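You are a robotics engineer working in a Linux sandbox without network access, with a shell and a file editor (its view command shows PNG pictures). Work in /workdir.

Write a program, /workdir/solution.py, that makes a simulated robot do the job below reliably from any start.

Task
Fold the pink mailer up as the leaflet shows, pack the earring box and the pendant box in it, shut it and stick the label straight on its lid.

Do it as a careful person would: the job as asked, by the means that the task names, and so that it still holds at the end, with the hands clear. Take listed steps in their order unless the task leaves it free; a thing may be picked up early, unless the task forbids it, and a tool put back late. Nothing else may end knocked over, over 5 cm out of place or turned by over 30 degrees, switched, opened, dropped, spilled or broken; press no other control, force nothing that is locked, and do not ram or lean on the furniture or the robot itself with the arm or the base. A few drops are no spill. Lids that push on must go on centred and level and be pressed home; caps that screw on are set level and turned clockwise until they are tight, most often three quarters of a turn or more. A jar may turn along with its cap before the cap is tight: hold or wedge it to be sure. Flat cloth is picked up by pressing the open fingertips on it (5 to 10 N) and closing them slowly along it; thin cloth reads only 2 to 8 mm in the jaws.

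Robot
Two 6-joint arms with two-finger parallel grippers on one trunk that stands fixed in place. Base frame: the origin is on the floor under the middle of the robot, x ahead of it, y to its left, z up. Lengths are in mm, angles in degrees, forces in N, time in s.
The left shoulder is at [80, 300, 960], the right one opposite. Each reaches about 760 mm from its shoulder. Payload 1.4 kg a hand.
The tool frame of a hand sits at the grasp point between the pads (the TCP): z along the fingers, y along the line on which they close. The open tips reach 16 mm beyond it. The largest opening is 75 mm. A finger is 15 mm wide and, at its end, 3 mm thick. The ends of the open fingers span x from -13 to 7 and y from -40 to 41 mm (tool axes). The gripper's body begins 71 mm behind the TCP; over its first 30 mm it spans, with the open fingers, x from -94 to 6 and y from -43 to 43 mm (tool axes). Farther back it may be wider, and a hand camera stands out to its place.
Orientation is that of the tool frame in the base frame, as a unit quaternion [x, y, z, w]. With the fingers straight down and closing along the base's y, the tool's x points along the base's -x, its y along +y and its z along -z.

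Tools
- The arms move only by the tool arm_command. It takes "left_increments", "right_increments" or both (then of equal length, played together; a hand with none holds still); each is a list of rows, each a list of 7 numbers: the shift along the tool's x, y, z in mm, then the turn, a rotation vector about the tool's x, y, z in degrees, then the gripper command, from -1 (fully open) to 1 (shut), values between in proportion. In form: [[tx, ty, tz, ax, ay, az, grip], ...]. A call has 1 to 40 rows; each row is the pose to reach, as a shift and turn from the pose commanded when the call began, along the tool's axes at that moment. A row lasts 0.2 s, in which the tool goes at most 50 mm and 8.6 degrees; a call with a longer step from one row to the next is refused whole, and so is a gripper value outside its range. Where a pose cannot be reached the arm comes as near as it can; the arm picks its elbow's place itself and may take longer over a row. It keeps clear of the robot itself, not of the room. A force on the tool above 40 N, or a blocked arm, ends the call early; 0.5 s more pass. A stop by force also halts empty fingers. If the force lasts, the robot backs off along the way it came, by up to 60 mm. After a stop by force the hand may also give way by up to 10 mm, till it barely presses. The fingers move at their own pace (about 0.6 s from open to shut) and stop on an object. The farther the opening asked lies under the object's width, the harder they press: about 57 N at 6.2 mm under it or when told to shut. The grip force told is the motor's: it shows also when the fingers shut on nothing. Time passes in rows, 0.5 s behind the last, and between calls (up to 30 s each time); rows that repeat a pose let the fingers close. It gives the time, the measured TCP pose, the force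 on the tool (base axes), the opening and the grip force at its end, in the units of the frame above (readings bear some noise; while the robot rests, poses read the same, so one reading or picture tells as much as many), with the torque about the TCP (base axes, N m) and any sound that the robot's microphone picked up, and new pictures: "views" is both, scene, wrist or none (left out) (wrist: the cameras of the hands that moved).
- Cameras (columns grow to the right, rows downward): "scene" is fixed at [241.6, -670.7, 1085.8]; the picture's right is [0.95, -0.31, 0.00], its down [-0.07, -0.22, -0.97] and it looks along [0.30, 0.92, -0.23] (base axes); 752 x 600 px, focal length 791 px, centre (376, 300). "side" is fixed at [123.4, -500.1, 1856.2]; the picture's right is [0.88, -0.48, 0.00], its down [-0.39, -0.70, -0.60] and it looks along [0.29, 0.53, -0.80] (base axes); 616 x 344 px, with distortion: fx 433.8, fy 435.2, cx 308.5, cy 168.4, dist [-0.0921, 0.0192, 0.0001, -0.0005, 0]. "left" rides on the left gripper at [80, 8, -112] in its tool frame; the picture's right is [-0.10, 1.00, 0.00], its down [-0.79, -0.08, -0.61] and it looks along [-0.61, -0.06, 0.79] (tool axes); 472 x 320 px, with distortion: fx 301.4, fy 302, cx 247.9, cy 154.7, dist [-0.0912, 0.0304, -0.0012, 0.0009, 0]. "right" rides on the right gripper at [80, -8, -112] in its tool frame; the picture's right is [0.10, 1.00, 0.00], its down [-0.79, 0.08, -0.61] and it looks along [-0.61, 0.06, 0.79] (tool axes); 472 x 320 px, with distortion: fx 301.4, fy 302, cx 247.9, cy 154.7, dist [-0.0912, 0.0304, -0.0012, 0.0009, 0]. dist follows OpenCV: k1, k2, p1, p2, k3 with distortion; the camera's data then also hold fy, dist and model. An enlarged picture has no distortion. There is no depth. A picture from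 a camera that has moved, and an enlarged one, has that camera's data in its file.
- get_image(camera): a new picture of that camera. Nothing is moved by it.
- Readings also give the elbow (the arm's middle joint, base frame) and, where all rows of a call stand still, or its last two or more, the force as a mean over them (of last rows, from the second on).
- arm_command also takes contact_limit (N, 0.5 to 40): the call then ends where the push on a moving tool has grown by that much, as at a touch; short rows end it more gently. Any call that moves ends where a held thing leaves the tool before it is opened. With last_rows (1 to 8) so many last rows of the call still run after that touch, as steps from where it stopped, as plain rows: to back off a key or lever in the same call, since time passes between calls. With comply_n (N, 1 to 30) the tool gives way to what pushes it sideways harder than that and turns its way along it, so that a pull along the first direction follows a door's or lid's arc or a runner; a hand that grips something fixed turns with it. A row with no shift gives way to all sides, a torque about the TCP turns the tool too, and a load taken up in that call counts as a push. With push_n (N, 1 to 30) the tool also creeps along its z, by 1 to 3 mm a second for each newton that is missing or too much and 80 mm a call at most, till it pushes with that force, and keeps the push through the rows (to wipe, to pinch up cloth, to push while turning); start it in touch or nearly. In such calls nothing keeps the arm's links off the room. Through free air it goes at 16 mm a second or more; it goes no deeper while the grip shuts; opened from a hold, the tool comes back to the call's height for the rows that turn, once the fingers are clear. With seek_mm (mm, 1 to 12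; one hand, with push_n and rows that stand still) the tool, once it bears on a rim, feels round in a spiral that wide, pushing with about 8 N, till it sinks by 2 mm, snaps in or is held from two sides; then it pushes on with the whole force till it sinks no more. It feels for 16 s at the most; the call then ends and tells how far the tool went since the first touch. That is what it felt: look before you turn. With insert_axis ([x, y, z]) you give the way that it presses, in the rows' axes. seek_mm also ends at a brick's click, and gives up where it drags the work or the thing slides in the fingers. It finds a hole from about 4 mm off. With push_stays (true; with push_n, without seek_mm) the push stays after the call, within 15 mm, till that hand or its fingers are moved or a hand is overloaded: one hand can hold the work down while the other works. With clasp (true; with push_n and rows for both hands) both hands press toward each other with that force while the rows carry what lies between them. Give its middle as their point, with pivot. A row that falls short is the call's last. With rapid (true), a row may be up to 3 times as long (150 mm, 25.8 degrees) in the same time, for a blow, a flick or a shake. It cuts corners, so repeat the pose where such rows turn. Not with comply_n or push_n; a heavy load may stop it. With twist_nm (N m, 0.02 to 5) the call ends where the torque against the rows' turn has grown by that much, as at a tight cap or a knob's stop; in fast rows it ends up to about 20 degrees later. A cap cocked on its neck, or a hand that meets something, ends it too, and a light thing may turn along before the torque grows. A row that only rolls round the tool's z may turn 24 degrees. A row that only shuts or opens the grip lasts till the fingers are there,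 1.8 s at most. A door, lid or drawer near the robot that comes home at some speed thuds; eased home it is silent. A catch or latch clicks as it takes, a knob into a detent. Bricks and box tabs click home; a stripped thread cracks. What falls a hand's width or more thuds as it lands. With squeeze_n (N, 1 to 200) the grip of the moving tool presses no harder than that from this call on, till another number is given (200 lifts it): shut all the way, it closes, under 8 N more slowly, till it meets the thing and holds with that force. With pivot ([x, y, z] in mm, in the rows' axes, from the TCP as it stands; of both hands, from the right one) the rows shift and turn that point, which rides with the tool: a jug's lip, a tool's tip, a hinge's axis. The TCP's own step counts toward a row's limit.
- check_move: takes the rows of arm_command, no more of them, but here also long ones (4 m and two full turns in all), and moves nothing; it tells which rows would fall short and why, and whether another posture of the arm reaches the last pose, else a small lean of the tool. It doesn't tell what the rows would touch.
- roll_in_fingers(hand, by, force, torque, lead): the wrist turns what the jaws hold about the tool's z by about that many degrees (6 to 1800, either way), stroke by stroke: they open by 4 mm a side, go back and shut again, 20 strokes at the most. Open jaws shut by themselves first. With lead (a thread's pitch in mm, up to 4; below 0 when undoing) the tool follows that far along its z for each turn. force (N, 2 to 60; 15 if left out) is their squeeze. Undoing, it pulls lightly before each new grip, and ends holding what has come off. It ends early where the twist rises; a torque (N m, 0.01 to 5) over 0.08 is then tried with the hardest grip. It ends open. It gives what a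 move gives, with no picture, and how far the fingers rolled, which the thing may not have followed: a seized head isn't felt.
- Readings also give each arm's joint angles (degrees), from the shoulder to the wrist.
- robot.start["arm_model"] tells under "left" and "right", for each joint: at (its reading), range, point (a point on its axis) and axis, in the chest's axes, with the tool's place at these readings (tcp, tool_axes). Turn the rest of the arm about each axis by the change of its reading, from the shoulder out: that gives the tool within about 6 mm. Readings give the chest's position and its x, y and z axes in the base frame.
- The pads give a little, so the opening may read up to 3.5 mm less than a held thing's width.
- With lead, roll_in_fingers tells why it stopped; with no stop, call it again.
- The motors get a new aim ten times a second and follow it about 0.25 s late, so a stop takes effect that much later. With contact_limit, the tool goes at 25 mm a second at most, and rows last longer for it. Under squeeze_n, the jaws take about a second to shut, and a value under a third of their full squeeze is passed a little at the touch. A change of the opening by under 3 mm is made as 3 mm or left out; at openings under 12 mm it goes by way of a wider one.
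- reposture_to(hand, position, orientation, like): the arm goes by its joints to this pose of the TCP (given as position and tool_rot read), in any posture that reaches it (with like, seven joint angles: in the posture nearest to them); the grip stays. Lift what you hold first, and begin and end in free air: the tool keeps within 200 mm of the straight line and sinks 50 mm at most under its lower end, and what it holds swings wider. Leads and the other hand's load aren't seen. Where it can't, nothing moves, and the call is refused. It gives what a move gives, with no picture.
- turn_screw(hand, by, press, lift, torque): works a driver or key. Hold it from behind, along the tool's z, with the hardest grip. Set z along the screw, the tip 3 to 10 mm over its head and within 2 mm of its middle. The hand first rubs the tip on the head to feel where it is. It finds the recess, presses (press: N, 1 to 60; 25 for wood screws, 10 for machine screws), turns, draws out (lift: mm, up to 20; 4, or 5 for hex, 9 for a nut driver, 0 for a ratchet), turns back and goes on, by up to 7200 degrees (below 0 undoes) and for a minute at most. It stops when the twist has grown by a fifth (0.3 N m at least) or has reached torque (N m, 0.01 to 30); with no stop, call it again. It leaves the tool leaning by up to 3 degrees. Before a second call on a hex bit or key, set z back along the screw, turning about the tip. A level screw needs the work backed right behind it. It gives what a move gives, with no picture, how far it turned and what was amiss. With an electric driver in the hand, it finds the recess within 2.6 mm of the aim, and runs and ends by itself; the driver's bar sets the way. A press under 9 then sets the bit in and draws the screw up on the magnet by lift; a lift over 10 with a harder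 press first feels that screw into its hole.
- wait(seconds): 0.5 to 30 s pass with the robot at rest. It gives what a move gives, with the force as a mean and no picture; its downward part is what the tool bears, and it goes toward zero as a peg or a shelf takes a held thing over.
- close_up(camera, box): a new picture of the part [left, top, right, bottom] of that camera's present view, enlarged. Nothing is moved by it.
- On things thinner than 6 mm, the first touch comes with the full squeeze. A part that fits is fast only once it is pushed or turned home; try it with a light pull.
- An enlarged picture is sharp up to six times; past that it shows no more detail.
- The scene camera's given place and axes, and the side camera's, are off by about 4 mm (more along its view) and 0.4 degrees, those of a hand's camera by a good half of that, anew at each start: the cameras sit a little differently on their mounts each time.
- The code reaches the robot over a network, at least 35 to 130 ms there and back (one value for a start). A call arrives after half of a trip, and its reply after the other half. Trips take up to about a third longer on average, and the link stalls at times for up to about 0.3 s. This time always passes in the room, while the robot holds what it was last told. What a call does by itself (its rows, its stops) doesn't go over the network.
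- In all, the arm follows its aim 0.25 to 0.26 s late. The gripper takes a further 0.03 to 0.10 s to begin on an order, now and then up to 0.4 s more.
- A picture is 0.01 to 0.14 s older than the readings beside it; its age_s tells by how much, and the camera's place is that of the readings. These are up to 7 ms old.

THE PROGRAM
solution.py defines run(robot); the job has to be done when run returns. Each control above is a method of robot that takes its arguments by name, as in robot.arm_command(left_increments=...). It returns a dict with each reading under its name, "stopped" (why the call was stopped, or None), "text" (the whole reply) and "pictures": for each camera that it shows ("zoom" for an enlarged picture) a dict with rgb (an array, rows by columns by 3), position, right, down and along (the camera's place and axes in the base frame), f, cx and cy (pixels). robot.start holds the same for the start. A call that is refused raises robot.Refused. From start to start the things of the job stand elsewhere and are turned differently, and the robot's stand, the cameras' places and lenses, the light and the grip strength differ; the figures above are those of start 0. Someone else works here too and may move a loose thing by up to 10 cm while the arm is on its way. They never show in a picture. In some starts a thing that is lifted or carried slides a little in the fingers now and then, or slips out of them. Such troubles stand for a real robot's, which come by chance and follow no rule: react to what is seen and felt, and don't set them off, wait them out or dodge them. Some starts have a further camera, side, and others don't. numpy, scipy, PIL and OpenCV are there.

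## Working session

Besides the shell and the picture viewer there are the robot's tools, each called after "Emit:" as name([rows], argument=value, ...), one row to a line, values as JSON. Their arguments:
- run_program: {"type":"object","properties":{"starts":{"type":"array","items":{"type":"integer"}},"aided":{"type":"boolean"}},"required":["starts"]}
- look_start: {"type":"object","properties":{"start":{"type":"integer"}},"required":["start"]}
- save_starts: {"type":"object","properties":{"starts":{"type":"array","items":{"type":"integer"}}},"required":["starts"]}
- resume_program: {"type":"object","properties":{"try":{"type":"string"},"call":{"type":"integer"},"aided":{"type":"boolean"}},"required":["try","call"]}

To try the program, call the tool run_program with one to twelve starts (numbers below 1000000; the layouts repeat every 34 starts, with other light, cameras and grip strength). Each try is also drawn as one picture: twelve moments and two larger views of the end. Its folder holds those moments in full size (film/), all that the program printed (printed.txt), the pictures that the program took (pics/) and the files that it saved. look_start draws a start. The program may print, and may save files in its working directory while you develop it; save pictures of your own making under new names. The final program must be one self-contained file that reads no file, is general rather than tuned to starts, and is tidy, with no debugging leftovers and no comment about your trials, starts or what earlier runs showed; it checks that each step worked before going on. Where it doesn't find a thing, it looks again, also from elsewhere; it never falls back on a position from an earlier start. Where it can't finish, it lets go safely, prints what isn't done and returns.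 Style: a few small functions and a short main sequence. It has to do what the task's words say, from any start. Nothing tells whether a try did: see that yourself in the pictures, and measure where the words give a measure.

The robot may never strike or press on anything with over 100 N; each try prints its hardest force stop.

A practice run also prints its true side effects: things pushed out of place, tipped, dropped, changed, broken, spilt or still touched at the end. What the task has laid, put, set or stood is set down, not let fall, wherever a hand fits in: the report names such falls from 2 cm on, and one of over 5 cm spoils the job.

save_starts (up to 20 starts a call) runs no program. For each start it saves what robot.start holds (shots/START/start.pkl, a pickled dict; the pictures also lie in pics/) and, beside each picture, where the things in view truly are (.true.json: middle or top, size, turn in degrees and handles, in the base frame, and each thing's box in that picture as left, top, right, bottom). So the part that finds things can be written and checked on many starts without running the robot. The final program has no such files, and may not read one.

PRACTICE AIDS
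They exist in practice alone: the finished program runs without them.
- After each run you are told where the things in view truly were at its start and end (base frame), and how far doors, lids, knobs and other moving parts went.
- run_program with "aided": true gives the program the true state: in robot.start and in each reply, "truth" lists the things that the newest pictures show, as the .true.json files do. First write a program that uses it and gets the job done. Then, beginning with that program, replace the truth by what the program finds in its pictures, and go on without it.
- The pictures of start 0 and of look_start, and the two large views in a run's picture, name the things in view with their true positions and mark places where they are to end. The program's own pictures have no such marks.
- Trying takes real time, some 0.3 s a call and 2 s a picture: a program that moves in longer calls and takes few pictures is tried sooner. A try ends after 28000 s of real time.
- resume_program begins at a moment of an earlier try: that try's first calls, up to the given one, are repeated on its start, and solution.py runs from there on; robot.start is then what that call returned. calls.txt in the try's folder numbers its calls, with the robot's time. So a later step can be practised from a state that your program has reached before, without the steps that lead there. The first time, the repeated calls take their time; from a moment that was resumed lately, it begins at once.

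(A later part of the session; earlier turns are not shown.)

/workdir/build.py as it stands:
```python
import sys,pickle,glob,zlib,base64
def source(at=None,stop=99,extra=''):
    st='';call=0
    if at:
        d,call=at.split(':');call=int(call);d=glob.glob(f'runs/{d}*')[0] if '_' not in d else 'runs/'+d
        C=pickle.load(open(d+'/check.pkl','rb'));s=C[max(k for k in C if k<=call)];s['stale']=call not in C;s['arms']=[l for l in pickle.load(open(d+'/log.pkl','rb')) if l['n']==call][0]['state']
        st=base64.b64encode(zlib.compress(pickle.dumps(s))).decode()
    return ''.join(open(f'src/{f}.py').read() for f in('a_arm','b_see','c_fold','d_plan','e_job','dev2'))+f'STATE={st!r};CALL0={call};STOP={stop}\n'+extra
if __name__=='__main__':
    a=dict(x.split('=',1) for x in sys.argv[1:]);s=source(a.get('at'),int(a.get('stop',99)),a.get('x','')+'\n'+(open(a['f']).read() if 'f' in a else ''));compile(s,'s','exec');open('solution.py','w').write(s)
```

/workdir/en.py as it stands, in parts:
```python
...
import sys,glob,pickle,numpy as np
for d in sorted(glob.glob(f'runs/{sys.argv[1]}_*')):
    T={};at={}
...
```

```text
truly, parts that move: pink mailer right inner wall turns from 90 (shut) to 0 (open) degrees: -0 at the start, -0 to 105.2 on the way, 91.2 at the end; pink mailer right wall top turns from 90 (shut) to 0 (open) degrees: -0 at the start, -0 to 100.3 on the way, 88 at the end; pink mailer right outer wall turns from 90 (shut) to 0 (open) degrees: -0 at the start, -0 to 90.4 on the way, 89.5 at the end; pink mailer right front ear turns from 90 (shut) to 0 (open) degrees: -0 at the start, -77.2 to 172.1 on the way, 89.4 at the end; pink mailer right back ear turns from 90 (shut) to 0 (open) degrees: 0 at the start, 0 to 172 on the way, 89.5 at the end; pink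 mailer front wall turns from 90 (shut) to 0 (open) degrees: 0 at the start, 0 to 163.5 on the way, 89.4 at the end; pink mailer left inner wall turns from 90 (shut) to 0 (open) degrees: -0 at the start, -0 to 105.2 on the way, 90.7 at the end; pink mailer left wall top turns from 90 (shut) to 0 (open) degrees: -0 at the start, -0 to 103.1 on the way, 88.5 at the end
pack the earring box: the left fingers stand 35.0 mm apart
The mailer is folded, packed, shut and labelled.

start 340: the program ran to its end; ended at 993 s after 383 calls; force stops 0; side effects: none; picture: runs/131_start340/film.png
truly, at the start (base frame, mm): pink mailer middle [469.0, 100.0, 741.0], turned -128.0 degrees; earring box middle [446.0, 298.0, 749.0], turned 168.0 degrees; pink mailer inside top [473.0, 98.0, 742.0], turned -128.0 degrees; pendant box middle [551.0, 358.0, 749.0], turned -48.0 degrees; label middle [582.0, -185.0, 802.0], turned -103.0 degrees; pink mailer right inner wall middle [363.0, -35.0, 741.0], turned to -0.0 degrees (shut 90.0, open 0.0); pink mailer right wall top middle [382.0, -11.0, 741.0], turned to -0.0 degrees (shut 90.0, open 0.0); pink mailer right front ear middle [346.0, 70.0, 741.0], turned to -0.0 degrees (shut 90.0, open 0.0); pink mailer right outer wall middle [401.0, 14.0, 741.0], turned to -0.0 degrees (shut 90.0, open 0.0); pink mailer right back ear middle [468.0, -27.0, 741.0], turned to 0.0 degrees (shut 90.0, open 0.0); pen finial middle [475.0, 600.0, 747.0], turned -90.0 degrees; brass spacer bead middle [485.0, 530.0, 744.0], turned -90.0 degrees; brass spacer bead middle [475.0, 690.0, 744.0], turned -90.0 degrees; pink mailer front wall middle [407.0, 150.0, 741.0], turned to 0.0 degrees (shut 90.0, open 0.0); daisy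 clay bead middle [485.0, 470.0, 748.0], turned -90.0 degrees; pink mailer right lid wing middle [537.0, -73.0, 741.0], turned to 0.0 degrees (shut 90.0, open 0.0)
truly, at the end (base frame, mm): pink mailer middle [411.0, 23.0, 741.0], turned -80.0 degrees; pink mailer inside top [415.0, 23.0, 742.0], turned -80.0 degrees; pendant box middle [417.0, -5.0, 751.0], turned -81.0 degrees; label middle [418.0, -2.0, 798.0], turned -80.0 degrees; pink mailer left wall top middle [397.0, 100.0, 799.0], turned to 87.9 degrees (shut 90.0, open 0.0); pink mailer right wall top middle [426.0, -55.0, 799.0], turned to 88.1 degrees (shut 90.0, open 0.0); pink mailer left front ear middle [369.0, 95.0, 769.0], turned to 89.4 degrees (shut 90.0, open 0.0); pink mailer left outer wall middle [397.0, 102.0, 770.0], turned to 89.5 degrees (shut 90.0, open 0.0); pink mailer right front ear middle [397.0, -60.0, 769.0], turned to 89.4 degrees (shut 90.0, open 0.0); pink mailer left inner wall middle [398.0, 97.0, 771.0], turned to 91.3 degrees (shut 90.0, open 0.0); pink mailer left lid wing middle [398.0, 94.0, 775.0], turned to 90.8 degrees (shut 90.0, open 0.0); pink mailer left back ear middle [425.0, 105.0, 768.0], turned to 89.5 degrees (shut 90.0, open 0.0); pink mailer right outer wall middle [426.0, -57.0, 770.0], turned to 89.5 degrees (shut 90.0, open 0.0); pink mailer right lid wing middle [424.0, -49.0, 775.0], turned to 89.0 degrees (shut 90.0, open 0.0); pink mailer right inner wall middle [425.0, -52.0, 771.0], turned to 91.2 degrees (shut 90.0, open 0.0); black clay slug middle [485.0, -320.0, 747.0], turned -90.0 degrees
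truly, parts that move: pink mailer right inner wall turns from 90 (shut) to 0 (open) degrees: -0 at the start, -0 to 105.5 on the way, 91.2 at the end; pink mailer right wall top turns from 90 (shut) to 0 (open) degrees: -0 at the start, -0 to 100.7 on the way, 88.1 at the end; pink mailer right front ear turns from 90 (shut) to 0 (open) degrees: -0 at the start, -78.7 to 172.1 on the way, 89.4 at the end; pink mailer right outer wall turns from 90 (shut) to 0 (open) degrees: -0 at the start, -0 to 90.4 on the way, 89.5 at the end; pink mailer right back ear turns from 90 (shut) to 0 (open) degrees: 0 at the start, -2.4 to 172 on the way, 89.5 at the end; pink mailer front wall turns from 90 (shut) to 0 (open) degrees: 0 at the start, 0 to 164 on the way, 89.3 at the end; pink mailer right lid wing turns from 90 (shut) to 0 (open) degrees: 0 at the start, 0 to 172.1 on the way, 89 at the end; pink mailer left front ear turns from 90 (shut) to 0 (open) degrees: -0 at the start, -78.7 to 172.1 on the way, 89.4 at the end
crease a back ear: the ear slipped off the fingertip
The mailer is folded, packed, shut and labelled.

start 341: the program ran to its end; ended at 980 s after 381 calls; force stops 0; side effects: none; picture: runs/131_start341/film.png
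truly, at the start (base frame, mm): pink mailer middle [444.0, -70.0, 741.0], turned -95.0 degrees; earring box middle [663.0, 160.0, 749.0], turned -19.0 degrees; pink mailer inside top [448.0, -70.0, 742.0], turned -95.0 degrees; pendant box middle [626.0, 81.0, 749.0], turned -97.0 degrees; label middle [622.0, -351.0, 802.0], turned -125.0 degrees; pink mailer left front ear middle [376.0, 38.0, 741.0], turned to -0.0 degrees (shut 90.0, open 0.0); pink mailer left wall top middle [457.0, 71.0, 741.0], turned to -0.0 degrees (shut 90.0, open 0.0); pink mailer left inner wall middle [460.0, 101.0, 741.0], turned to -0.0 degrees (shut 90.0, open 0.0); pink mailer left outer wall middle [455.0, 40.0, 741.0], turned to -0.0 degrees (shut 90.0, open 0.0); pink mailer front wall middle [365.0, -62.0, 741.0], turned to 0.0 degrees (shut 90.0, open 0.0); pink mailer right front ear middle [357.0, -163.0, 741.0], turned to -0.0 degrees (shut 90.0, open 0.0); pink mailer right outer wall middle [434.0, -179.0, 741.0], turned to -0.0 degrees (shut 90.0, open 0.0); pink mailer right wall top middle [431.0, -210.0, 741.0], turned to -0.0 degrees (shut 90.0, open 0.0); pink mailer left back ear middle [532.0, 23.0, 741.0], turned to 0.0 degrees (shut 90.0, open 0.0); pink mailer right inner wall middle [429.0, -241.0, 741.0], turned to -0.0 degrees (shut 90.0, open 0.0); daisy clay bead middle [485.0, 270.0, 748.0], turned -90.0 degrees
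truly, at the end (base frame, mm): pink mailer middle [413.0, -4.0, 741.0], turned -82.0 degrees; earring box middle [405.0, 30.0, 751.0], turned 8.0 degrees; pink mailer inside top [417.0, -4.0, 742.0], turned -82.0 degrees; pendant box middle [416.0, -35.0, 751.0], turned -84.0 degrees; label middle [417.0, -28.0, 798.0], turned -82.0 degrees; pink mailer left wall top middle [402.0, 74.0, 799.0], turned to 88.0 degrees (shut 90.0, open 0.0); pink mailer right wall top middle [425.0, -82.0, 799.0], turned to 88.0 degrees (shut 90.0, open 0.0); pink mailer right front ear middle [396.0, -86.0, 769.0], turned to 89.4 degrees (shut 90.0, open 0.0); pink mailer left front ear middle [374.0, 69.0, 769.0], turned to 89.4 degrees (shut 90.0, open 0.0); pink mailer left outer wall middle [402.0, 76.0, 770.0], turned to 89.5 degrees (shut 90.0, open 0.0); daisy clay bead middle [485.0, 270.0, 748.0], turned -90.0 degrees; pink mailer left inner wall middle [403.0, 71.0, 771.0], turned to 91.3 degrees (shut 90.0, open 0.0); pink mailer left lid wing middle [403.0, 67.0, 775.0], turned to 90.7 degrees (shut 90.0, open 0.0); pink mailer right outer wall middle [425.0, -85.0, 770.0], turned to 89.5 degrees (shut 90.0, open 0.0); pink mailer right lid wing middle [424.0, -76.0, 775.0], turned to 89.0 degrees (shut 90.0, open 0.0); pink mailer left back ear middle [430.0, 78.0, 768.0], turned to 89.5 degrees (shut 90.0, open 0.0)
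truly, parts that move: pink mailer left front ear turns from 90 (shut) to 0 (open) degrees: -0 at the start, -76.2 to 172.1 on the way, 89.4 at the end; pink mailer left wall top turns from 90 (shut) to 0 (open) degrees: -0 at the start, -0 to 101.9 on the way, 88 at the end; pink mailer left inner wall turns from 90 (shut) to 0 (open) degrees: -0 at the start, -0 to 105.2 on the way, 91.3 at the end; pink mailer left outer wall turns from 90 (shut) to 0 (open) degrees: -0 at the start, -0.1 to 90.4 on the way, 89.5 at the end; pink mailer front wall turns from 90 (shut) to 0 (open) degrees: 0 at the start, 0 to 163.1 on the way, 89.4 at the end; pink mailer right front ear turns from 90 (shut) to 0 (open) degrees: -0 at the start, -76.2 to 172.1 on the way, 89.4 at the end; pink mailer right outer wall turns from 90 (shut) to 0 (open) degrees: -0 at the start, -0.4 to 90.4 on the way, 89.5 at the end; pink mailer right wall top turns from 90 (shut) to 0 (open) degrees: -0 at the start, -0 to 101.1 on the way, 88 at the end
The mailer is folded, packed, shut and labelled.

start 342: the program ran to its end; ended at 962 s after 380 calls; force stops 0; side effects: none; picture: runs/131_start342/film.png
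truly, at the start (base frame, mm): pink mailer middle [392.0, -14.0, 741.0], turned -72.0 degrees; earring box middle [458.0, 164.0, 749.0], turned -29.0 degrees; pink mailer inside top [395.0, -13.0, 742.0], turned -72.0 degrees; pendant box middle [578.0, 147.0, 751.0], turned -121.0 degrees; label middle [527.0, -309.0, 802.0], turned -105.0 degrees; pink mailer right front ear middle [349.0, -134.0, 741.0], turned to -0.0 degrees (shut 90.0, open 0.0); pink mailer right wall top middle [436.0, -148.0, 741.0], turned to -0.0 degrees (shut 90.0, open 0.0); pink mailer right outer wall middle [426.0, -118.0, 741.0], turned to -0.0 degrees (shut 90.0, open 0.0); pink mailer right inner wall middle [446.0, -177.0, 741.0], turned to -0.0 degrees (shut 90.0, open 0.0); pink mailer front wall middle [316.0, -39.0, 741.0], turned to 0.0 degrees (shut 90.0, open 0.0); pink mailer right back ear middle [498.0, -85.0, 741.0], turned to 0.0 degrees (shut 90.0, open 0.0); pink mailer left front ear middle [286.0, 57.0, 741.0], turned to -0.0 degrees (shut 90.0, open 0.0); pink mailer back wall middle [468.0, 11.0, 741.0], turned to -0.0 degrees (shut 90.0, open 0.0); pink mailer left wall top middle [347.0, 120.0, 741.0], turned to -0.0 degrees (shut 90.0, open 0.0); pink mailer left inner wall middle [337.0, 149.0, 741.0], turned to -0.0 degrees (shut 90.0, open 0.0); pink mailer left outer wall middle [357.0, 90.0, 741.0], turned to 0.0 degrees (shut 90.0, open 0.0)
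truly, at the end (base frame, mm): pink mailer middle [379.0, 3.0, 741.0], turned -96.0 degrees; pink mailer inside top [383.0, 2.0, 742.0], turned -96.0 degrees; pendant box middle [375.0, -26.0, 751.0], turned -98.0 degrees; label middle [378.0, -20.0, 798.0], turned -96.0 degrees; daisy clay bead middle [385.0, 270.0, 748.0], turned -90.0 degrees; brass spacer bead middle [385.0, 330.0, 744.0], turned -90.0 degrees; pink mailer right wall top middle [372.0, -76.0, 799.0], turned to 88.3 degrees (shut 90.0, open 0.0); pink mailer left wall top middle [387.0, 81.0, 799.0], turned to 88.4 degrees (shut 90.0, open 0.0); pink mailer left front ear middle [358.0, 84.0, 769.0], turned to 89.4 degrees (shut 90.0, open 0.0); pink mailer right front ear middle [343.0, -72.0, 769.0], turned to 89.4 degrees (shut 90.0, open 0.0); pink mailer right outer wall middle [371.0, -78.0, 770.0], turned to 89.5 degrees (shut 90.0, open 0.0); white clay bead middle [455.0, 270.0, 745.0], turned -90.0 degrees; pink mailer right inner wall middle [372.0, -73.0, 771.0], turned to 91.0 degrees (shut 90.0, open 0.0); pink mailer right lid wing middle [372.0, -69.0, 775.0], turned to 90.9 degrees (shut 90.0, open 0.0); pink mailer left outer wall middle [388.0, 83.0, 770.0], turned to 89.5 degrees (shut 90.0, open 0.0); pink mailer left lid wing middle [387.0, 75.0, 775.0], turned to 89.0 degrees (shut 90.0, open 0.0)
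truly, parts that move: pink mailer right front ear turns from 90 (shut) to 0 (open) degrees: -0 at the start, -78.5 to 172.1 on the way, 89.4 at the end; pink mailer right wall top turns from 90 (shut) to 0 (open) degrees: -0 at the start, -0 to 103.2 on the way, 88.3 at the end; pink mailer right outer wall turns from 90 (shut) to 0 (open) degrees: -0 at the start, -0.3 to 90.4 on the way, 89.5 at the end; pink mailer right inner wall turns from 90 (shut) to 0 (open) degrees: -0 at the start, -0 to 105.1 on the way, 91 at the end; pink mailer front wall turns from 90 (shut) to 0 (open) degrees: 0 at the start, 0 to 163.9 on the way, 89.4 at the end; pink mailer right back ear turns from 90 (shut) to 0 (open) degrees: 0 at the start, 0 to 172 on the way, 89.5 at the end; pink mailer left front ear turns from 90 (shut) to 0 (open) degrees: -0 at the start, -78.5 to 172.1 on the way, 89.4 at the end; pink mailer back wall turns from 90 (shut) to 0 (open) degrees: -0 at the start, -0.9 to 92.2 on the way, 90.9 at the end
The mailer is folded, packed, shut and labelled.

start 343: the program ran to its end; ended at 995 s after 379 calls; force stops 0; side effects: none; picture: runs/131_start343/film.png
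truly, at the start (base frame, mm): pink mailer middle [428.0, -49.0, 741.0], turned 23.0 degrees; earring box middle [516.0, 227.0, 749.0], turned 13.0 degrees; pink mailer inside top [427.0, -45.0, 742.0], turned 23.0 degrees; pendant box middle [652.0, 167.0, 749.0], turned -1.0 degrees; label middle [373.0, -309.0, 802.0], turned -104.0 degrees; pink mailer left wall top middle [298.0, -103.0, 741.0], turned to -0.0 degrees (shut 90.0, open 0.0); pink mailer left inner wall middle [270.0, -115.0, 741.0], turned to -0.0 degrees (shut 90.0, open 0.0); pink mailer left outer wall middle [327.0, -91.0, 741.0], turned to -0.0 degrees (shut 90.0, open 0.0); pink mailer left front ear middle [366.0, -160.0, 741.0], turned to -0.0 degrees (shut 90.0, open 0.0); brass spacer bead middle [425.0, 540.0, 744.0], turned -90.0 degrees; pink mailer left back ear middle [305.0, -15.0, 741.0], turned to 0.0 degrees (shut 90.0, open 0.0); pen finial middle [425.0, 450.0, 747.0], turned -90.0 degrees; pink mailer front wall middle [459.0, -122.0, 741.0], turned to 0.0 degrees (shut 90.0, open 0.0); label stand middle [375.0, -309.0, 771.0], turned -104.0 degrees; pink mailer back wall middle [398.0, 25.0, 741.0], turned to -0.0 degrees (shut 90.0, open 0.0); brass spacer bead middle [435.0, 380.0, 744.0], turned -90.0 degrees
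truly, at the end (base frame, mm): pink mailer middle [420.0, 21.0, 741.0], turned -100.0 degrees; earring box middle [427.0, 57.0, 751.0], turned 79.0 degrees; pink mailer inside top [424.0, 20.0, 742.0], turned -100.0 degrees; pendant box middle [420.0, -6.0, 751.0], turned 82.0 degrees; label middle [416.0, -2.0, 798.0], turned -100.0 degrees; label stand middle [375.0, -309.0, 771.0], turned -104.0 degrees; daisy clay bead middle [435.0, 320.0, 748.0], turned -90.0 degrees; pink mailer right wall top middle [407.0, -57.0, 799.0], turned to 88.3 degrees (shut 90.0, open 0.0); pink mailer left wall top middle [434.0, 98.0, 799.0], turned to 88.8 degrees (shut 90.0, open 0.0); pink mailer right front ear middle [378.0, -52.0, 769.0], turned to 89.4 degrees (shut 90.0, open 0.0); brass spacer bead middle [435.0, 380.0, 744.0], turned -90.0 degrees; pink mailer left front ear middle [405.0, 103.0, 769.0], turned to 89.4 degrees (shut 90.0, open 0.0); pink mailer right outer wall middle [407.0, -59.0, 770.0], turned to 89.5 degrees (shut 90.0, open 0.0); pink mailer right inner wall middle [408.0, -54.0, 771.0], turned to 90.9 degrees (shut 90.0, open 0.0); pink mailer right lid wing middle [408.0, -50.0, 775.0], turned to 91.0 degrees (shut 90.0, open 0.0); pink mailer right back ear middle [435.0, -62.0, 768.0], turned to 89.5 degrees (shut 90.0, open 0.0)
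truly, parts that move: pink mailer left wall top turns from 90 (shut) to 0 (open) degrees: -0 at the start, -0 to 101.3 on the way, 88.8 at the end; pink mailer left inner wall turns from 90 (shut) to 0 (open) degrees: -0 at the start, -0 to 104.6 on the way, 90.5 at the end; pink mailer left outer wall turns from 90 (shut) to 0 (open) degrees: -0 at the start, -0.1 to 90.4 on the way, 89.5 at the end; pink mailer left front ear turns from 90 (shut) to 0 (open) degrees: -0 at the start, -77.5 to 172.1 on the way, 89.4 at the end; pink mailer left back ear turns from 90 (shut) to 0 (open) degrees: 0 at the start, 0 to 172 on the way, 89.5 at the end; pink mailer front wall turns from 90 (shut) to 0 (open) degrees: 0 at the start, 0 to 163.5 on the way, 89.4 at the end; pink mailer back wall turns from 90 (shut) to 0 (open) degrees: -0 at the start, -1.2 to 92.1 on the way, 91.1 at the end; pink mailer tuck flap turns from 90 (shut) to 0 (open) degrees: -0 at the start, -1 to 126.5 on the way, 88.3 at the end
The mailer is folded, packed, shut and labelled.

start 344: the program ran to its end; ended at 1351 s after 500 calls; force stops 1, the hardest at 40 N; side effects: none; picture: runs/131_start344/film.png
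truly, at the start (base frame, mm): pink mailer middle [448.0, 54.0, 741.0], turned -114.0 degrees; earring box middle [450.0, 297.0, 749.0], turned -178.0 degrees; pink mailer inside top [452.0, 52.0, 742.0], turned -114.0 degrees; pendant box middle [632.0, 194.0, 749.0], turned -37.0 degrees; label middle [626.0, -235.0, 802.0], turned -111.0 degrees; pink mailer right inner wall middle [377.0, -103.0, 741.0], turned to -0.0 degrees (shut 90.0, open 0.0); pink mailer right wall top middle [390.0, -75.0, 741.0], turned to -0.0 degrees (shut 90.0, open 0.0); pink mailer right front ear middle [335.0, -5.0, 741.0], turned to -0.0 degrees (shut 90.0, open 0.0); pink mailer right outer wall middle [403.0, -46.0, 741.0], turned to -0.0 degrees (shut 90.0, open 0.0); pink mailer left front ear middle [419.0, 178.0, 741.0], turned to -0.0 degrees (shut 90.0, open 0.0); pink mailer right back ear middle [478.0, -70.0, 741.0], turned to 0.0 degrees (shut 90.0, open 0.0); pink mailer front wall middle [376.0, 87.0, 741.0], turned to 0.0 degrees (shut 90.0, open 0.0); pink mailer left outer wall middle [494.0, 154.0, 741.0], turned to -0.0 degrees (shut 90.0, open 0.0); pink mailer left wall top middle [507.0, 183.0, 741.0], turned to -0.0 degrees (shut 90.0, open 0.0); pink mailer left inner wall middle [519.0, 210.0, 741.0], turned to -0.0 degrees (shut 90.0, open 0.0); daisy clay bead middle [485.0, 370.0, 748.0], turned -90.0 degrees
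truly, at the end (base frame, mm): pink mailer middle [419.0, 3.0, 741.0], turned -102.0 degrees; earring box middle [425.0, 37.0, 751.0], turned 78.0 degrees; pink mailer inside top [423.0, 3.0, 742.0], turned -102.0 degrees; pendant box middle [413.0, -28.0, 751.0], turned -103.0 degrees; label middle [416.0, -21.0, 799.0], turned -102.0 degrees; pink mailer right wall top middle [403.0, -74.0, 799.0], turned to 88.1 degrees (shut 90.0, open 0.0); pink mailer left wall top middle [435.0, 81.0, 799.0], turned to 88.2 degrees (shut 90.0, open 0.0); pink mailer left front ear middle [407.0, 86.0, 769.0], turned to 89.4 degrees (shut 90.0, open 0.0); pink mailer right outer wall middle [403.0, -76.0, 770.0], turned to 89.5 degrees (shut 90.0, open 0.0); pink mailer right inner wall middle [404.0, -71.0, 771.0], turned to 91.2 degrees (shut 90.0, open 0.0); pink mailer right lid wing middle [405.0, -67.0, 775.0], turned to 91.1 degrees (shut 90.0, open 0.0); pink mailer right back ear middle [431.0, -79.0, 768.0], turned to 89.5 degrees (shut 90.0, open 0.0); pink mailer left outer wall middle [436.0, 83.0, 770.0], turned to 89.5 degrees (shut 90.0, open 0.0); pink mailer left lid wing middle [434.0, 75.0, 775.0], turned to 89.0 degrees (shut 90.0, open 0.0); pink mailer left inner wall middle [435.0, 78.0, 771.0], turned to 91.1 degrees (shut 90.0, open 0.0); daisy clay bead middle [485.0, 370.0, 748.0], turned -90.0 degrees
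truly, parts that move: pink mailer right inner wall turns from 90 (shut) to 0 (open) degrees: -0 at the start, -0 to 104.4 on the way, 91.2 at the end; pink mailer right wall top turns from 90 (shut) to 0 (open) degrees: -0 at the start, -0 to 101.9 on the way, 88.1 at the end; pink mailer right front ear turns from 90 (shut) to 0 (open) degrees: -0 at the start, -72.9 to 172.1 on the way, 89.4 at the end; pink mailer right outer wall turns from 90 (shut) to 0 (open) degrees: -0 at the start, -1.3 to 90.4 on the way, 89.5 at the end; pink mailer left front ear turns from 90 (shut) to 0 (open) degrees: -0 at the start, -72.8 to 172.1 on the way, 89.4 at the end; pink mailer right back ear turns from 90 (shut) to 0 (open) degrees: 0 at the start, -0.9 to 172 on the way, 89.5 at the end; pink mailer front wall turns from 90 (shut) to 0 (open) degrees: 0 at the start, 0 to 163.8 on the way, 89.4 at the end; pink mailer left outer wall turns from 90 (shut) to 0 (open) degrees: -0 at the start, -0 to 90.4 on the way, 89.5 at the end
stand the front wall up: the left fingers stand 0.0 mm apart
stand the front wall up: the left fingers stand 0.0 mm apart
stand the front wall up: the left fingers stand 0.0 mm apart
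stand the front wall up: the pictures do not show it done
stand the front wall up: the left fingers stand 0.0 mm apart
stand the back wall up and roll a side wall: stopped in row 2 (left hand): the force on the tool passed its limit at 40 N (the readings are from after the stop); the commanded pose is now the measured one
The mailer is folded, packed, shut and labelled.

start 345: the program ran to its end; ended at 990 s after 382 calls; force stops 0; side effects: none; picture: runs/131_start345/film.png
truly, at the start (base frame, mm): pink mailer middle [402.0, 154.0, 741.0], turned -75.0 degrees; earring box middle [607.0, 253.0, 751.0], turned -101.0 degrees; pink mailer inside top [406.0, 155.0, 742.0], turned -75.0 degrees; pendant box middle [456.0, 399.0, 749.0], turned -119.0 degrees; label middle [558.0, -187.0, 802.0], turned -103.0 degrees; pink mailer right front ear middle [352.0, 37.0, 741.0], turned to -0.0 degrees (shut 90.0, open 0.0); pink mailer right wall top middle [438.0, 18.0, 741.0], turned to -0.0 degrees (shut 90.0, open 0.0); pink mailer right inner wall middle [446.0, -12.0, 741.0], turned to -0.0 degrees (shut 90.0, open 0.0); pink mailer right outer wall middle [430.0, 48.0, 741.0], turned to -0.0 degrees (shut 90.0, open 0.0); pink mailer front wall middle [325.0, 134.0, 741.0], turned to -0.0 degrees (shut 90.0, open 0.0); pink mailer left front ear middle [300.0, 231.0, 741.0], turned to -0.0 degrees (shut 90.0, open 0.0); pink mailer left wall top middle [365.0, 291.0, 741.0], turned to 0.0 degrees (shut 90.0, open 0.0); pink mailer left outer wall middle [373.0, 261.0, 741.0], turned to -0.0 degrees (shut 90.0, open 0.0); pink mailer left inner wall middle [357.0, 321.0, 741.0], turned to 0.0 degrees (shut 90.0, open 0.0); pink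 mailer left back ear middle [451.0, 272.0, 741.0], turned to 0.0 degrees (shut 90.0, open 0.0); pink mailer right back ear middle [503.0, 77.0, 741.0], turned to 0.0 degrees (shut 90.0, open 0.0)
truly, at the end (base frame, mm): pink mailer middle [426.0, -3.0, 741.0], turned -78.0 degrees; earring box middle [422.0, 35.0, 751.0], turned -78.0 degrees; pink mailer inside top [430.0, -2.0, 742.0], turned -78.0 degrees; pendant box middle [434.0, -31.0, 751.0], turned -79.0 degrees; label middle [433.0, -27.0, 798.0], turned -77.0 degrees; black clay slug middle [435.0, -320.0, 747.0], turned -90.0 degrees; pink mailer left wall top middle [409.0, 74.0, 799.0], turned to 89.0 degrees (shut 90.0, open 0.0); pink mailer right wall top middle [443.0, -80.0, 799.0], turned to 88.8 degrees (shut 90.0, open 0.0); pink mailer right front ear middle [414.0, -86.0, 769.0], turned to 89.4 degrees (shut 90.0, open 0.0); pink mailer left outer wall middle [408.0, 76.0, 770.0], turned to 89.5 degrees (shut 90.0, open 0.0); pink mailer left front ear middle [381.0, 68.0, 769.0], turned to 89.4 degrees (shut 90.0, open 0.0); pink mailer left inner wall middle [409.0, 71.0, 771.0], turned to 90.2 degrees (shut 90.0, open 0.0); pink mailer left lid wing middle [410.0, 68.0, 775.0], turned to 91.2 degrees (shut 90.0, open 0.0); white clay slug middle [435.0, -385.0, 747.0], turned -90.0 degrees; pink mailer left back ear middle [437.0, 80.0, 768.0], turned to 89.5 degrees (shut 90.0, open 0.0); pink mailer right outer wall middle [443.0, -82.0, 770.0], turned to 89.5 degrees (shut 90.0, open 0.0)
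truly, parts that move: pink mailer right front ear turns from 90 (shut) to 0 (open) degrees: -0 at the start, -74.4 to 172.1 on the way, 89.4 at the end; pink mailer right wall top turns from 90 (shut) to 0 (open) degrees: -0 at the start, -0 to 100.5 on the way, 88.8 at the end; pink mailer right inner wall turns from 90 (shut) to 0 (open) degrees: -0 at the start, -0 to 105.3 on the way, 90.5 at the end; pink mailer right outer wall turns from 90 (shut) to 0 (open) degrees: -0 at the start, -0.1 to 90.4 on the way, 89.5 at the end; pink mailer front wall turns from 90 (shut) to 0 (open) degrees: -0 at the start, -0 to 164.3 on the way, 89.4 at the end; pink mailer left front ear turns from 90 (shut) to 0 (open) degrees: -0 at the start, -74.4 to 172.1 on the way, 89.4 at the end; pink mailer left wall top turns from 90 (shut) to 0 (open) degrees: 0 at the start, 0 to 102.9 on the way, 89 at the end; pink mailer left outer wall turns from 90 (shut) to 0 (open) degrees: -0 at the start, -0.2 to 90.4 on the way, 89.5 at the end
pack the pendant box: the left fingers stand 30.6 mm apart
The mailer is folded, packed, shut and labelled.

start 346: the program ran to its end; ended at 1036 s after 403 calls; force stops 0; side effects: none; picture: runs/131_start346/film.png
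truly, at the start (base frame, mm): pink mailer middle [308.0, -19.0, 741.0], turned -110.0 degrees; earring box middle [438.0, 205.0, 749.0], turned -85.0 degrees; pink mailer inside top [311.0, -20.0, 742.0], turned -110.0 degrees; pendant box middle [540.0, 191.0, 749.0], turned 14.0 degrees; label middle [444.0, -318.0, 802.0], turned -65.0 degrees; brass spacer bead middle [325.0, 540.0, 744.0], turned -90.0 degrees; pen finial middle [325.0, 450.0, 747.0], turned -90.0 degrees; ink refill middle [435.0, 620.0, 777.0], turned -90.0 degrees; marble pen holder middle [435.0, 480.0, 761.0], turned -90.0 degrees; pen parts block middle [435.0, 620.0, 757.0], turned -90.0 degrees; pen barrel middle [480.0, 620.0, 783.0], turned -90.0 degrees; pink mailer right outer wall middle [269.0, -122.0, 741.0], turned to -0.0 degrees (shut 90.0, open 0.0); pink mailer right front ear middle [199.0, -86.0, 741.0], turned to -0.0 degrees (shut 90.0, open 0.0); brass spacer bead middle [335.0, 380.0, 744.0], turned -90.0 degrees; pink mailer right wall top middle [258.0, -151.0, 741.0], turned to -0.0 degrees (shut 90.0, open 0.0); pink mailer front wall middle [233.0, 9.0, 741.0], turned to 0.0 degrees (shut 90.0, open 0.0)
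truly, at the end (base frame, mm): pink mailer middle [435.0, -11.0, 741.0], turned -73.0 degrees; earring box middle [425.0, 26.0, 751.0], turned -162.0 degrees; pink mailer inside top [439.0, -9.0, 742.0], turned -73.0 degrees; pendant box middle [442.0, -41.0, 751.0], turned 104.0 degrees; label middle [442.0, -33.0, 798.0], turned -73.0 degrees; daisy clay bead middle [335.0, 320.0, 748.0], turned -90.0 degrees; label stand middle [446.0, -317.0, 771.0], turned -65.0 degrees; white clay bead middle [405.0, 320.0, 745.0], turned -90.0 degrees; pink mailer left wall top middle [412.0, 65.0, 799.0], turned to 88.8 degrees (shut 90.0, open 0.0); brass spacer bead middle [335.0, 380.0, 744.0], turned -90.0 degrees; pink mailer left outer wall middle [411.0, 67.0, 770.0], turned to 89.5 degrees (shut 90.0, open 0.0); teal clay bead middle [475.0, 320.0, 745.0], turned -90.0 degrees; pink mailer right front ear middle [430.0, -94.0, 769.0], turned to 89.4 degrees (shut 90.0, open 0.0); pink mailer left front ear middle [384.0, 56.0, 769.0], turned to 89.4 degrees (shut 90.0, open 0.0); pink mailer right wall top middle [457.0, -86.0, 799.0], turned to 89.1 degrees (shut 90.0, open 0.0); pink mailer left inner wall middle [413.0, 62.0, 771.0], turned to 90.5 degrees (shut 90.0, open 0.0)
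truly, parts that move: pink mailer right outer wall turns from 90 (shut) to 0 (open) degrees: -0 at the start, -0.1 to 90.3 on the way, 89.5 at the end; pink mailer right front ear turns from 90 (shut) to 0 (open) degrees: -0 at the start, -78.9 to 172.1 on the way, 89.4 at the end; pink mailer right wall top turns from 90 (shut) to 0 (open) degrees: -0 at the start, -0 to 101.1 on the way, 89.1 at the end; pink mailer front wall turns from 90 (shut) to 0 (open) degrees: 0 at the start, 0 to 164.3 on the way, 89.4 at the end; pink mailer right lid wing turns from 90 (shut) to 0 (open) degrees: 0 at the start, 0 to 172 on the way, 89 at the end; pink mailer left inner wall turns from 90 (shut) to 0 (open) degrees: -0 at the start, -0 to 105.3 on the way, 90.5 at the end; pink mailer left wall top turns from 90 (shut) to 0 (open) degrees: -0 at the start, -0 to 102.5 on the way, 88.8 at the end; pink mailer right back ear turns from 90 (shut) to 0 (open) degrees: 0 at the start, 0 to 172 on the way, 89.5 at the end
The mailer is folded, packed, shut and labelled.

start 347: the program ran to its end; ended at 1011 s after 388 calls; force stops 0; side effects: none; picture: runs/131_start347/film.png
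truly, at the start (base frame, mm): pink mailer middle [464.0, -86.0, 741.0], turned 37.0 degrees; earring box middle [398.0, 223.0, 749.0], turned -177.0 degrees; pink mailer inside top [461.0, -83.0, 742.0], turned 37.0 degrees; pendant box middle [685.0, 240.0, 749.0], turned -10.0 degrees; label middle [545.0, -273.0, 802.0], turned -64.0 degrees; pink mailer left inner wall middle [327.0, -190.0, 741.0], turned to -0.0 degrees (shut 90.0, open 0.0); pink mailer left wall top middle [352.0, -172.0, 741.0], turned to -0.0 degrees (shut 90.0, open 0.0); pink mailer left outer wall middle [376.0, -153.0, 741.0], turned to -0.0 degrees (shut 90.0, open 0.0); pink mailer left back ear middle [336.0, -85.0, 741.0], turned to 0.0 degrees (shut 90.0, open 0.0); pen finial middle [425.0, 500.0, 747.0], turned -90.0 degrees; brass spacer bead middle [435.0, 430.0, 744.0], turned -90.0 degrees; pink mailer left lid wing middle [292.0, -16.0, 741.0], turned to 0.0 degrees (shut 90.0, open 0.0); pink mailer left front ear middle [431.0, -209.0, 741.0], turned to -0.0 degrees (shut 90.0, open 0.0); daisy clay bead middle [435.0, 370.0, 748.0], turned -90.0 degrees; brass spacer bead middle [425.0, 590.0, 744.0], turned -90.0 degrees; pink mailer back wall middle [415.0, -22.0, 741.0], turned to -0.0 degrees (shut 90.0, open 0.0)
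truly, at the end (base frame, mm): pink mailer middle [422.0, -15.0, 741.0], turned -73.0 degrees; earring box middle [411.0, 22.0, 751.0], turned 107.0 degrees; pink mailer inside top [426.0, -13.0, 742.0], turned -73.0 degrees; pendant box middle [428.0, -42.0, 751.0], turned -74.0 degrees; label middle [430.0, -37.0, 798.0], turned -74.0 degrees; pink mailer left wall top middle [399.0, 61.0, 799.0], turned to 89.5 degrees (shut 90.0, open 0.0); pink mailer left outer wall middle [399.0, 63.0, 770.0], turned to 89.5 degrees (shut 90.0, open 0.0); pink mailer right front ear middle [418.0, -98.0, 769.0], turned to 89.4 degrees (shut 90.0, open 0.0); pink mailer right wall top middle [446.0, -90.0, 799.0], turned to 88.9 degrees (shut 90.0, open 0.0); pink mailer left front ear middle [372.0, 52.0, 769.0], turned to 89.4 degrees (shut 90.0, open 0.0); pink mailer left inner wall middle [400.0, 58.0, 771.0], turned to 89.8 degrees (shut 90.0, open 0.0); pink mailer left lid wing middle [401.0, 55.0, 775.0], turned to 90.7 degrees (shut 90.0, open 0.0); pink mailer left back ear middle [427.0, 69.0, 768.0], turned to 89.5 degrees (shut 90.0, open 0.0); daisy clay bead middle [435.0, 370.0, 748.0], turned -90.0 degrees; pink mailer right outer wall middle [446.0, -92.0, 770.0], turned to 89.5 degrees (shut 90.0, open 0.0); pink mailer right lid wing middle [444.0, -84.0, 775.0], turned to 89.0 degrees (shut 90.0, open 0.0)
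truly, parts that move: pink mailer left inner wall turns from 90 (shut) to 0 (open) degrees: -0 at the start, -0 to 104.6 on the way, 89.8 at the end; pink mailer left wall top turns from 90 (shut) to 0 (open) degrees: -0 at the start, -0 to 102.9 on the way, 89.5 at the end; pink mailer left outer wall turns from 90 (shut) to 0 (open) degrees: -0 at the start, -1.1 to 90.4 on the way, 89.5 at the end; pink mailer left back ear turns from 90 (shut) to 0 (open) degrees: 0 at the start, -0.1 to 172 on the way, 89.5 at the end; pink mailer left lid wing turns from 90 (shut) to 0 (open) degrees: 0 at the start, 0 to 172.1 on the way, 90.7 at the end; pink mailer left front ear turns from 90 (shut) to 0 (open) degrees: -0 at the start, -77.9 to 172.1 on the way, 89.4 at the end; pink mailer back wall turns from 90 (shut) to 0 (open) degrees: -0 at the start, -1 to 91.3 on the way, 90.9 at the end; pink mailer right lid wing turns from 90 (shut) to 0 (open) degrees: 0 at the start, 0 to 172 on the way, 89 at the end
The mailer is folded, packed, shut and labelled.

start 348: the program ran to its end; ended at 984 s after 391 calls; force stops 0; side effects: none; picture: runs/131_start348/film.png
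truly, at the start (base frame, mm): pink mailer middle [508.0, 132.0, 741.0], turned -155.0 degrees; earring box middle [479.0, 405.0, 749.0], turned 82.0 degrees; pink mailer inside top [509.0, 129.0, 742.0], turned -155.0 degrees; pendant box middle [368.0, 385.0, 749.0], turned -69.0 degrees; label middle [323.0, -62.0, 802.0], turned -106.0 degrees; label stand middle [325.0, -62.0, 771.0], turned -106.0 degrees; pink mailer right front ear middle [383.0, 160.0, 741.0], turned to -0.0 degrees (shut 90.0, open 0.0); pink mailer right inner wall middle [353.0, 58.0, 741.0], turned to -0.0 degrees (shut 90.0, open 0.0); daisy clay bead middle [385.0, 470.0, 748.0], turned -90.0 degrees; pink mailer right wall top middle [380.0, 71.0, 741.0], turned to -0.0 degrees (shut 90.0, open 0.0); pink mailer front wall middle [473.0, 204.0, 741.0], turned to 0.0 degrees (shut 90.0, open 0.0); pink mailer right outer wall middle [408.0, 85.0, 741.0], turned to -0.0 degrees (shut 90.0, open 0.0); pink mailer right back ear middle [451.0, 18.0, 741.0], turned to 0.0 degrees (shut 90.0, open 0.0); white clay bead middle [455.0, 470.0, 745.0], turned -90.0 degrees; brass spacer bead middle [385.0, 530.0, 744.0], turned -90.0 degrees; pink mailer right lid wing middle [492.0, -53.0, 741.0], turned to 0.0 degrees (shut 90.0, open 0.0)
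truly, at the end (base frame, mm): pink mailer middle [445.0, 26.0, 741.0], turned -73.0 degrees; earring box middle [433.0, 60.0, 751.0], turned 18.0 degrees; pink mailer inside top [449.0, 27.0, 742.0], turned -73.0 degrees; pendant box middle [457.0, -3.0, 751.0], turned -77.0 degrees; label middle [454.0, 5.0, 798.0], turned -73.0 degrees; black clay slug middle [385.0, -320.0, 747.0], turned -90.0 degrees; pink mailer left wall top middle [422.0, 102.0, 799.0], turned to 88.1 degrees (shut 90.0, open 0.0); label stand middle [325.0, -62.0, 771.0], turned -106.0 degrees; purple clay slug middle [455.0, -325.0, 747.0], turned -90.0 degrees; pink mailer left outer wall middle [422.0, 104.0, 770.0], turned to 89.5 degrees (shut 90.0, open 0.0); pink mailer right front ear middle [441.0, -57.0, 769.0], turned to 89.4 degrees (shut 90.0, open 0.0); pink mailer right wall top middle [468.0, -49.0, 799.0], turned to 88.3 degrees (shut 90.0, open 0.0); pink mailer left front ear middle [395.0, 93.0, 769.0], turned to 89.4 degrees (shut 90.0, open 0.0); pink mailer left inner wall middle [423.0, 99.0, 771.0], turned to 91.2 degrees (shut 90.0, open 0.0); pink mailer left lid wing middle [424.0, 95.0, 775.0], turned to 90.8 degrees (shut 90.0, open 0.0); pink mailer left back ear middle [450.0, 110.0, 768.0], turned to 89.5 degrees (shut 90.0, open 0.0)
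truly, parts that move: pink mailer right front ear turns from 90 (shut) to 0 (open) degrees: -0 at the start, -80.9 to 172.1 on the way, 89.4 at the end; pink mailer right inner wall turns from 90 (shut) to 0 (open) degrees: -0 at the start, -0 to 104.7 on the way, 91 at the end; pink mailer right wall top turns from 90 (shut) to 0 (open) degrees: -0 at the start, -0 to 100.8 on the way, 88.3 at the end; pink mailer front wall turns from 90 (shut) to 0 (open) degrees: 0 at the start, 0 to 164.8 on the way, 89.4 at the end; pink mailer right outer wall turns from 90 (shut) to 0 (open) degrees: -0 at the start, -0 to 90.4 on the way, 89.5 at the end; pink mailer right back ear turns from 90 (shut) to 0 (open) degrees: 0 at the start, 0 to 172 on the way, 89.5 at the end; pink mailer right lid wing turns from 90 (shut) to 0 (open) degrees: 0 at the start, 0 to 172 on the way, 89 at the end; pink mailer back wall turns from 90 (shut) to 0 (open) degrees: -0 at the start, -1.8 to 92.2 on the way, 90.9 at the end
The mailer is folded, packed, shut and labelled.
```

```bash
cd /workdir && cat > ck.py <<'EOF'
"""python ck.py RUN : the last look into the mailer and the last look at the label, per start"""
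import glob,cv2,numpy as np,sys,os
I=[]
for d in sorted(glob.glob(f'runs/{sys.argv[1]}_*')):
    F=sorted(glob.glob(d+'/pics/*.png'));N=[os.path.basename(f)[4:-4] for f in F]
    lone=[f for k,f in enumerate(F[:-1]) if N[k]=='left' and N[k+1]!='right']
    a=cv2.resize(cv2.imread(lone[-1])[:260,80:420],(235,180));b=cv2.resize(cv2.imread([f for f in F if f.endswith('right.png')][-1])[:220,185:],(235,180))
    cv2.putText(a,d.split('start')[1],(4,18),0,.6,(0,255,255),2);I.append(np.hstack([a,b]))
I+=[0*I[0]]*(-len(I)%3)
cv2.imwrite('v/a.png',np.vstack([np.hstack(I[i:i+3]) for i in range(0,len(I),3)]))
EOF
python ck.py 131; ls runs/131_start344/pics | grep png | sed -n 34,90p | tr '\n' ' '; python - <<'EOF'
L=[l.split() for l in open('/workdir/runs/131_start344/calls.txt') if l[0].isdigit()]
print(' '.join(('[%s]'%l[0] if l[3]=='get_image' else '%.1f'%(float(l[1])-float(p[1]))) for p,l in zip(L[47:330],L[48:])))
EOF
```

```text
050_right.png 053_left.png 054_right.png 057_left.png 069_left.png 082_left.png 083_right.png 084_scene.png 107_left.png 108_right.png 109_scene.png 123_left.png 124_right.png 125_scene.png 143_left.png 144_right.png 145_scene.png 157_left.png 158_right.png 159_scene.png 182_left.png 183_right.png 184_scene.png 194_left.png 195_right.png 196_scene.png 208_left.png 209_right.png 210_scene.png 232_left.png 233_right.png 234_scene.png 247_left.png 248_right.png 249_scene.png 262_left.png 263_right.png 264_scene.png 284_left.png 285_right.png 286_scene.png 298_left.png 299_right.png 300_scene.png 319_left.png 320_right.png 321_scene.png 337_right.png 338_scene.png 358_left.png 359_right.png 360_scene.png 386_left.png 387_right.png 388_scene.png 390_left.png 401_left.png [49] 7.3 3.9 1.7 2.4 4.9 2.3 6.0 [57] 8.4 3.9 1.8 3.5 4.8 2.3 7.6 2.9 [66] [67] [68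] 7.5 2.8 6.9 2.9 3.7 1.4 4.1 2.6 1.9 1.5 1.4 1.3 1.1 3.5 6.3 1.5 6.7 [86] [87] [88] 7.2 4.5 2.3 2.1 6.1 2.3 1.6 4.1 3.6 4.4 [99] [100] [101] 6.9 4.4 6.0 2.5 2.0 2.5 2.9 2.0 6.1 2.3 2.0 6.9 3.6 4.3 [116] [117] [118] 7.4 3.5 2.0 2.0 6.3 1.9 1.7 4.0 3.7 4.3 [129] [130] [131] 7.0 4.1 6.1 2.5 1.8 2.6 3.4 1.9 1.4 1.9 1.6 4.7 3.7 2.0 4.7 2.9 2.3 5.1 1.4 [151] [152] [153] 3.4 1.7 3.6 2.3 1.7 4.1 3.8 4.1 [162] [163] [164] 6.1 4.2 2.3 2.0 6.3 2.1 1.8 4.1 3.9 4.0 [175] [176] [177] 6.6 3.7 6.1 2.5 1.9 2.4 3.5 1.9 1.4 1.8 1.7 4.7 3.7 2.1 4.7 3.1 2.2 5.1 1.4 [197] [198] [199] 6.0 4.1 5.2 3.9 1.9 2.4 2.6 2.2 2.3 4.5 3.6 [211] [212] [213] 5.6 4.5 5.9 3.9 1.8 2.5 2.5 2.2 2.3 4.3 3.8 [225] [226] [227] 6.2 4.5 5.5 1.3 1.8 1.3 2.9 1.8 1.4 1.5 1.3 1.1 3.5 5.5 2.6 2.3 4.3 1.4 [246] [247] [248] 6.1 5.0 4.8 1.3 2.1 2.7 2.3 4.7 3.9 1.4 [259] [260] [261] 5.4 4.6 3.1 4.4 4.2 2.5 2.2 4.5 1.0 1.9 2.0 5.7 1.9 1.7 3.8 3.9 4.0 [279] [280] [281] 7.4 5.3 3.1 4.5 4.5 2.7 2.3 4.5 3.4 1.1 5.7 1.0 1.9 1.0 [296] [297] 9.8 1.7 1.3 2.0 2.5 2.7 1.7 1.8 2.3 3.1 1.7 1.9 2.7 4.9 2.2 2.3 4.7 1.5 [316] [317] [318] 6.5 4.5 5.5 1.1 1.6 1.1 8.7 1.0 1.3 2.1 2.3 2.6 1.7
```

View /workdir/v/a.png

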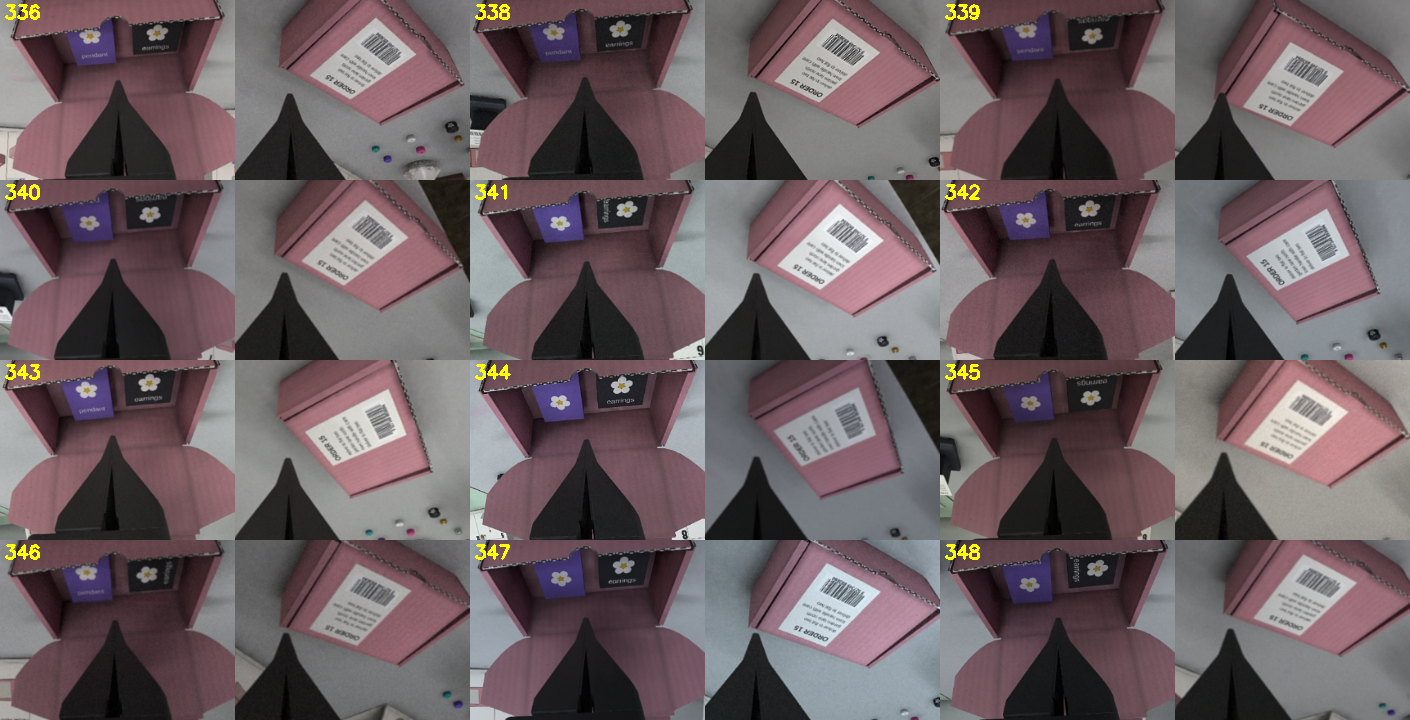

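```bash
cd /workdir && python build.py stop=5 x="TRIES=8"
```

```text
(no output)
```

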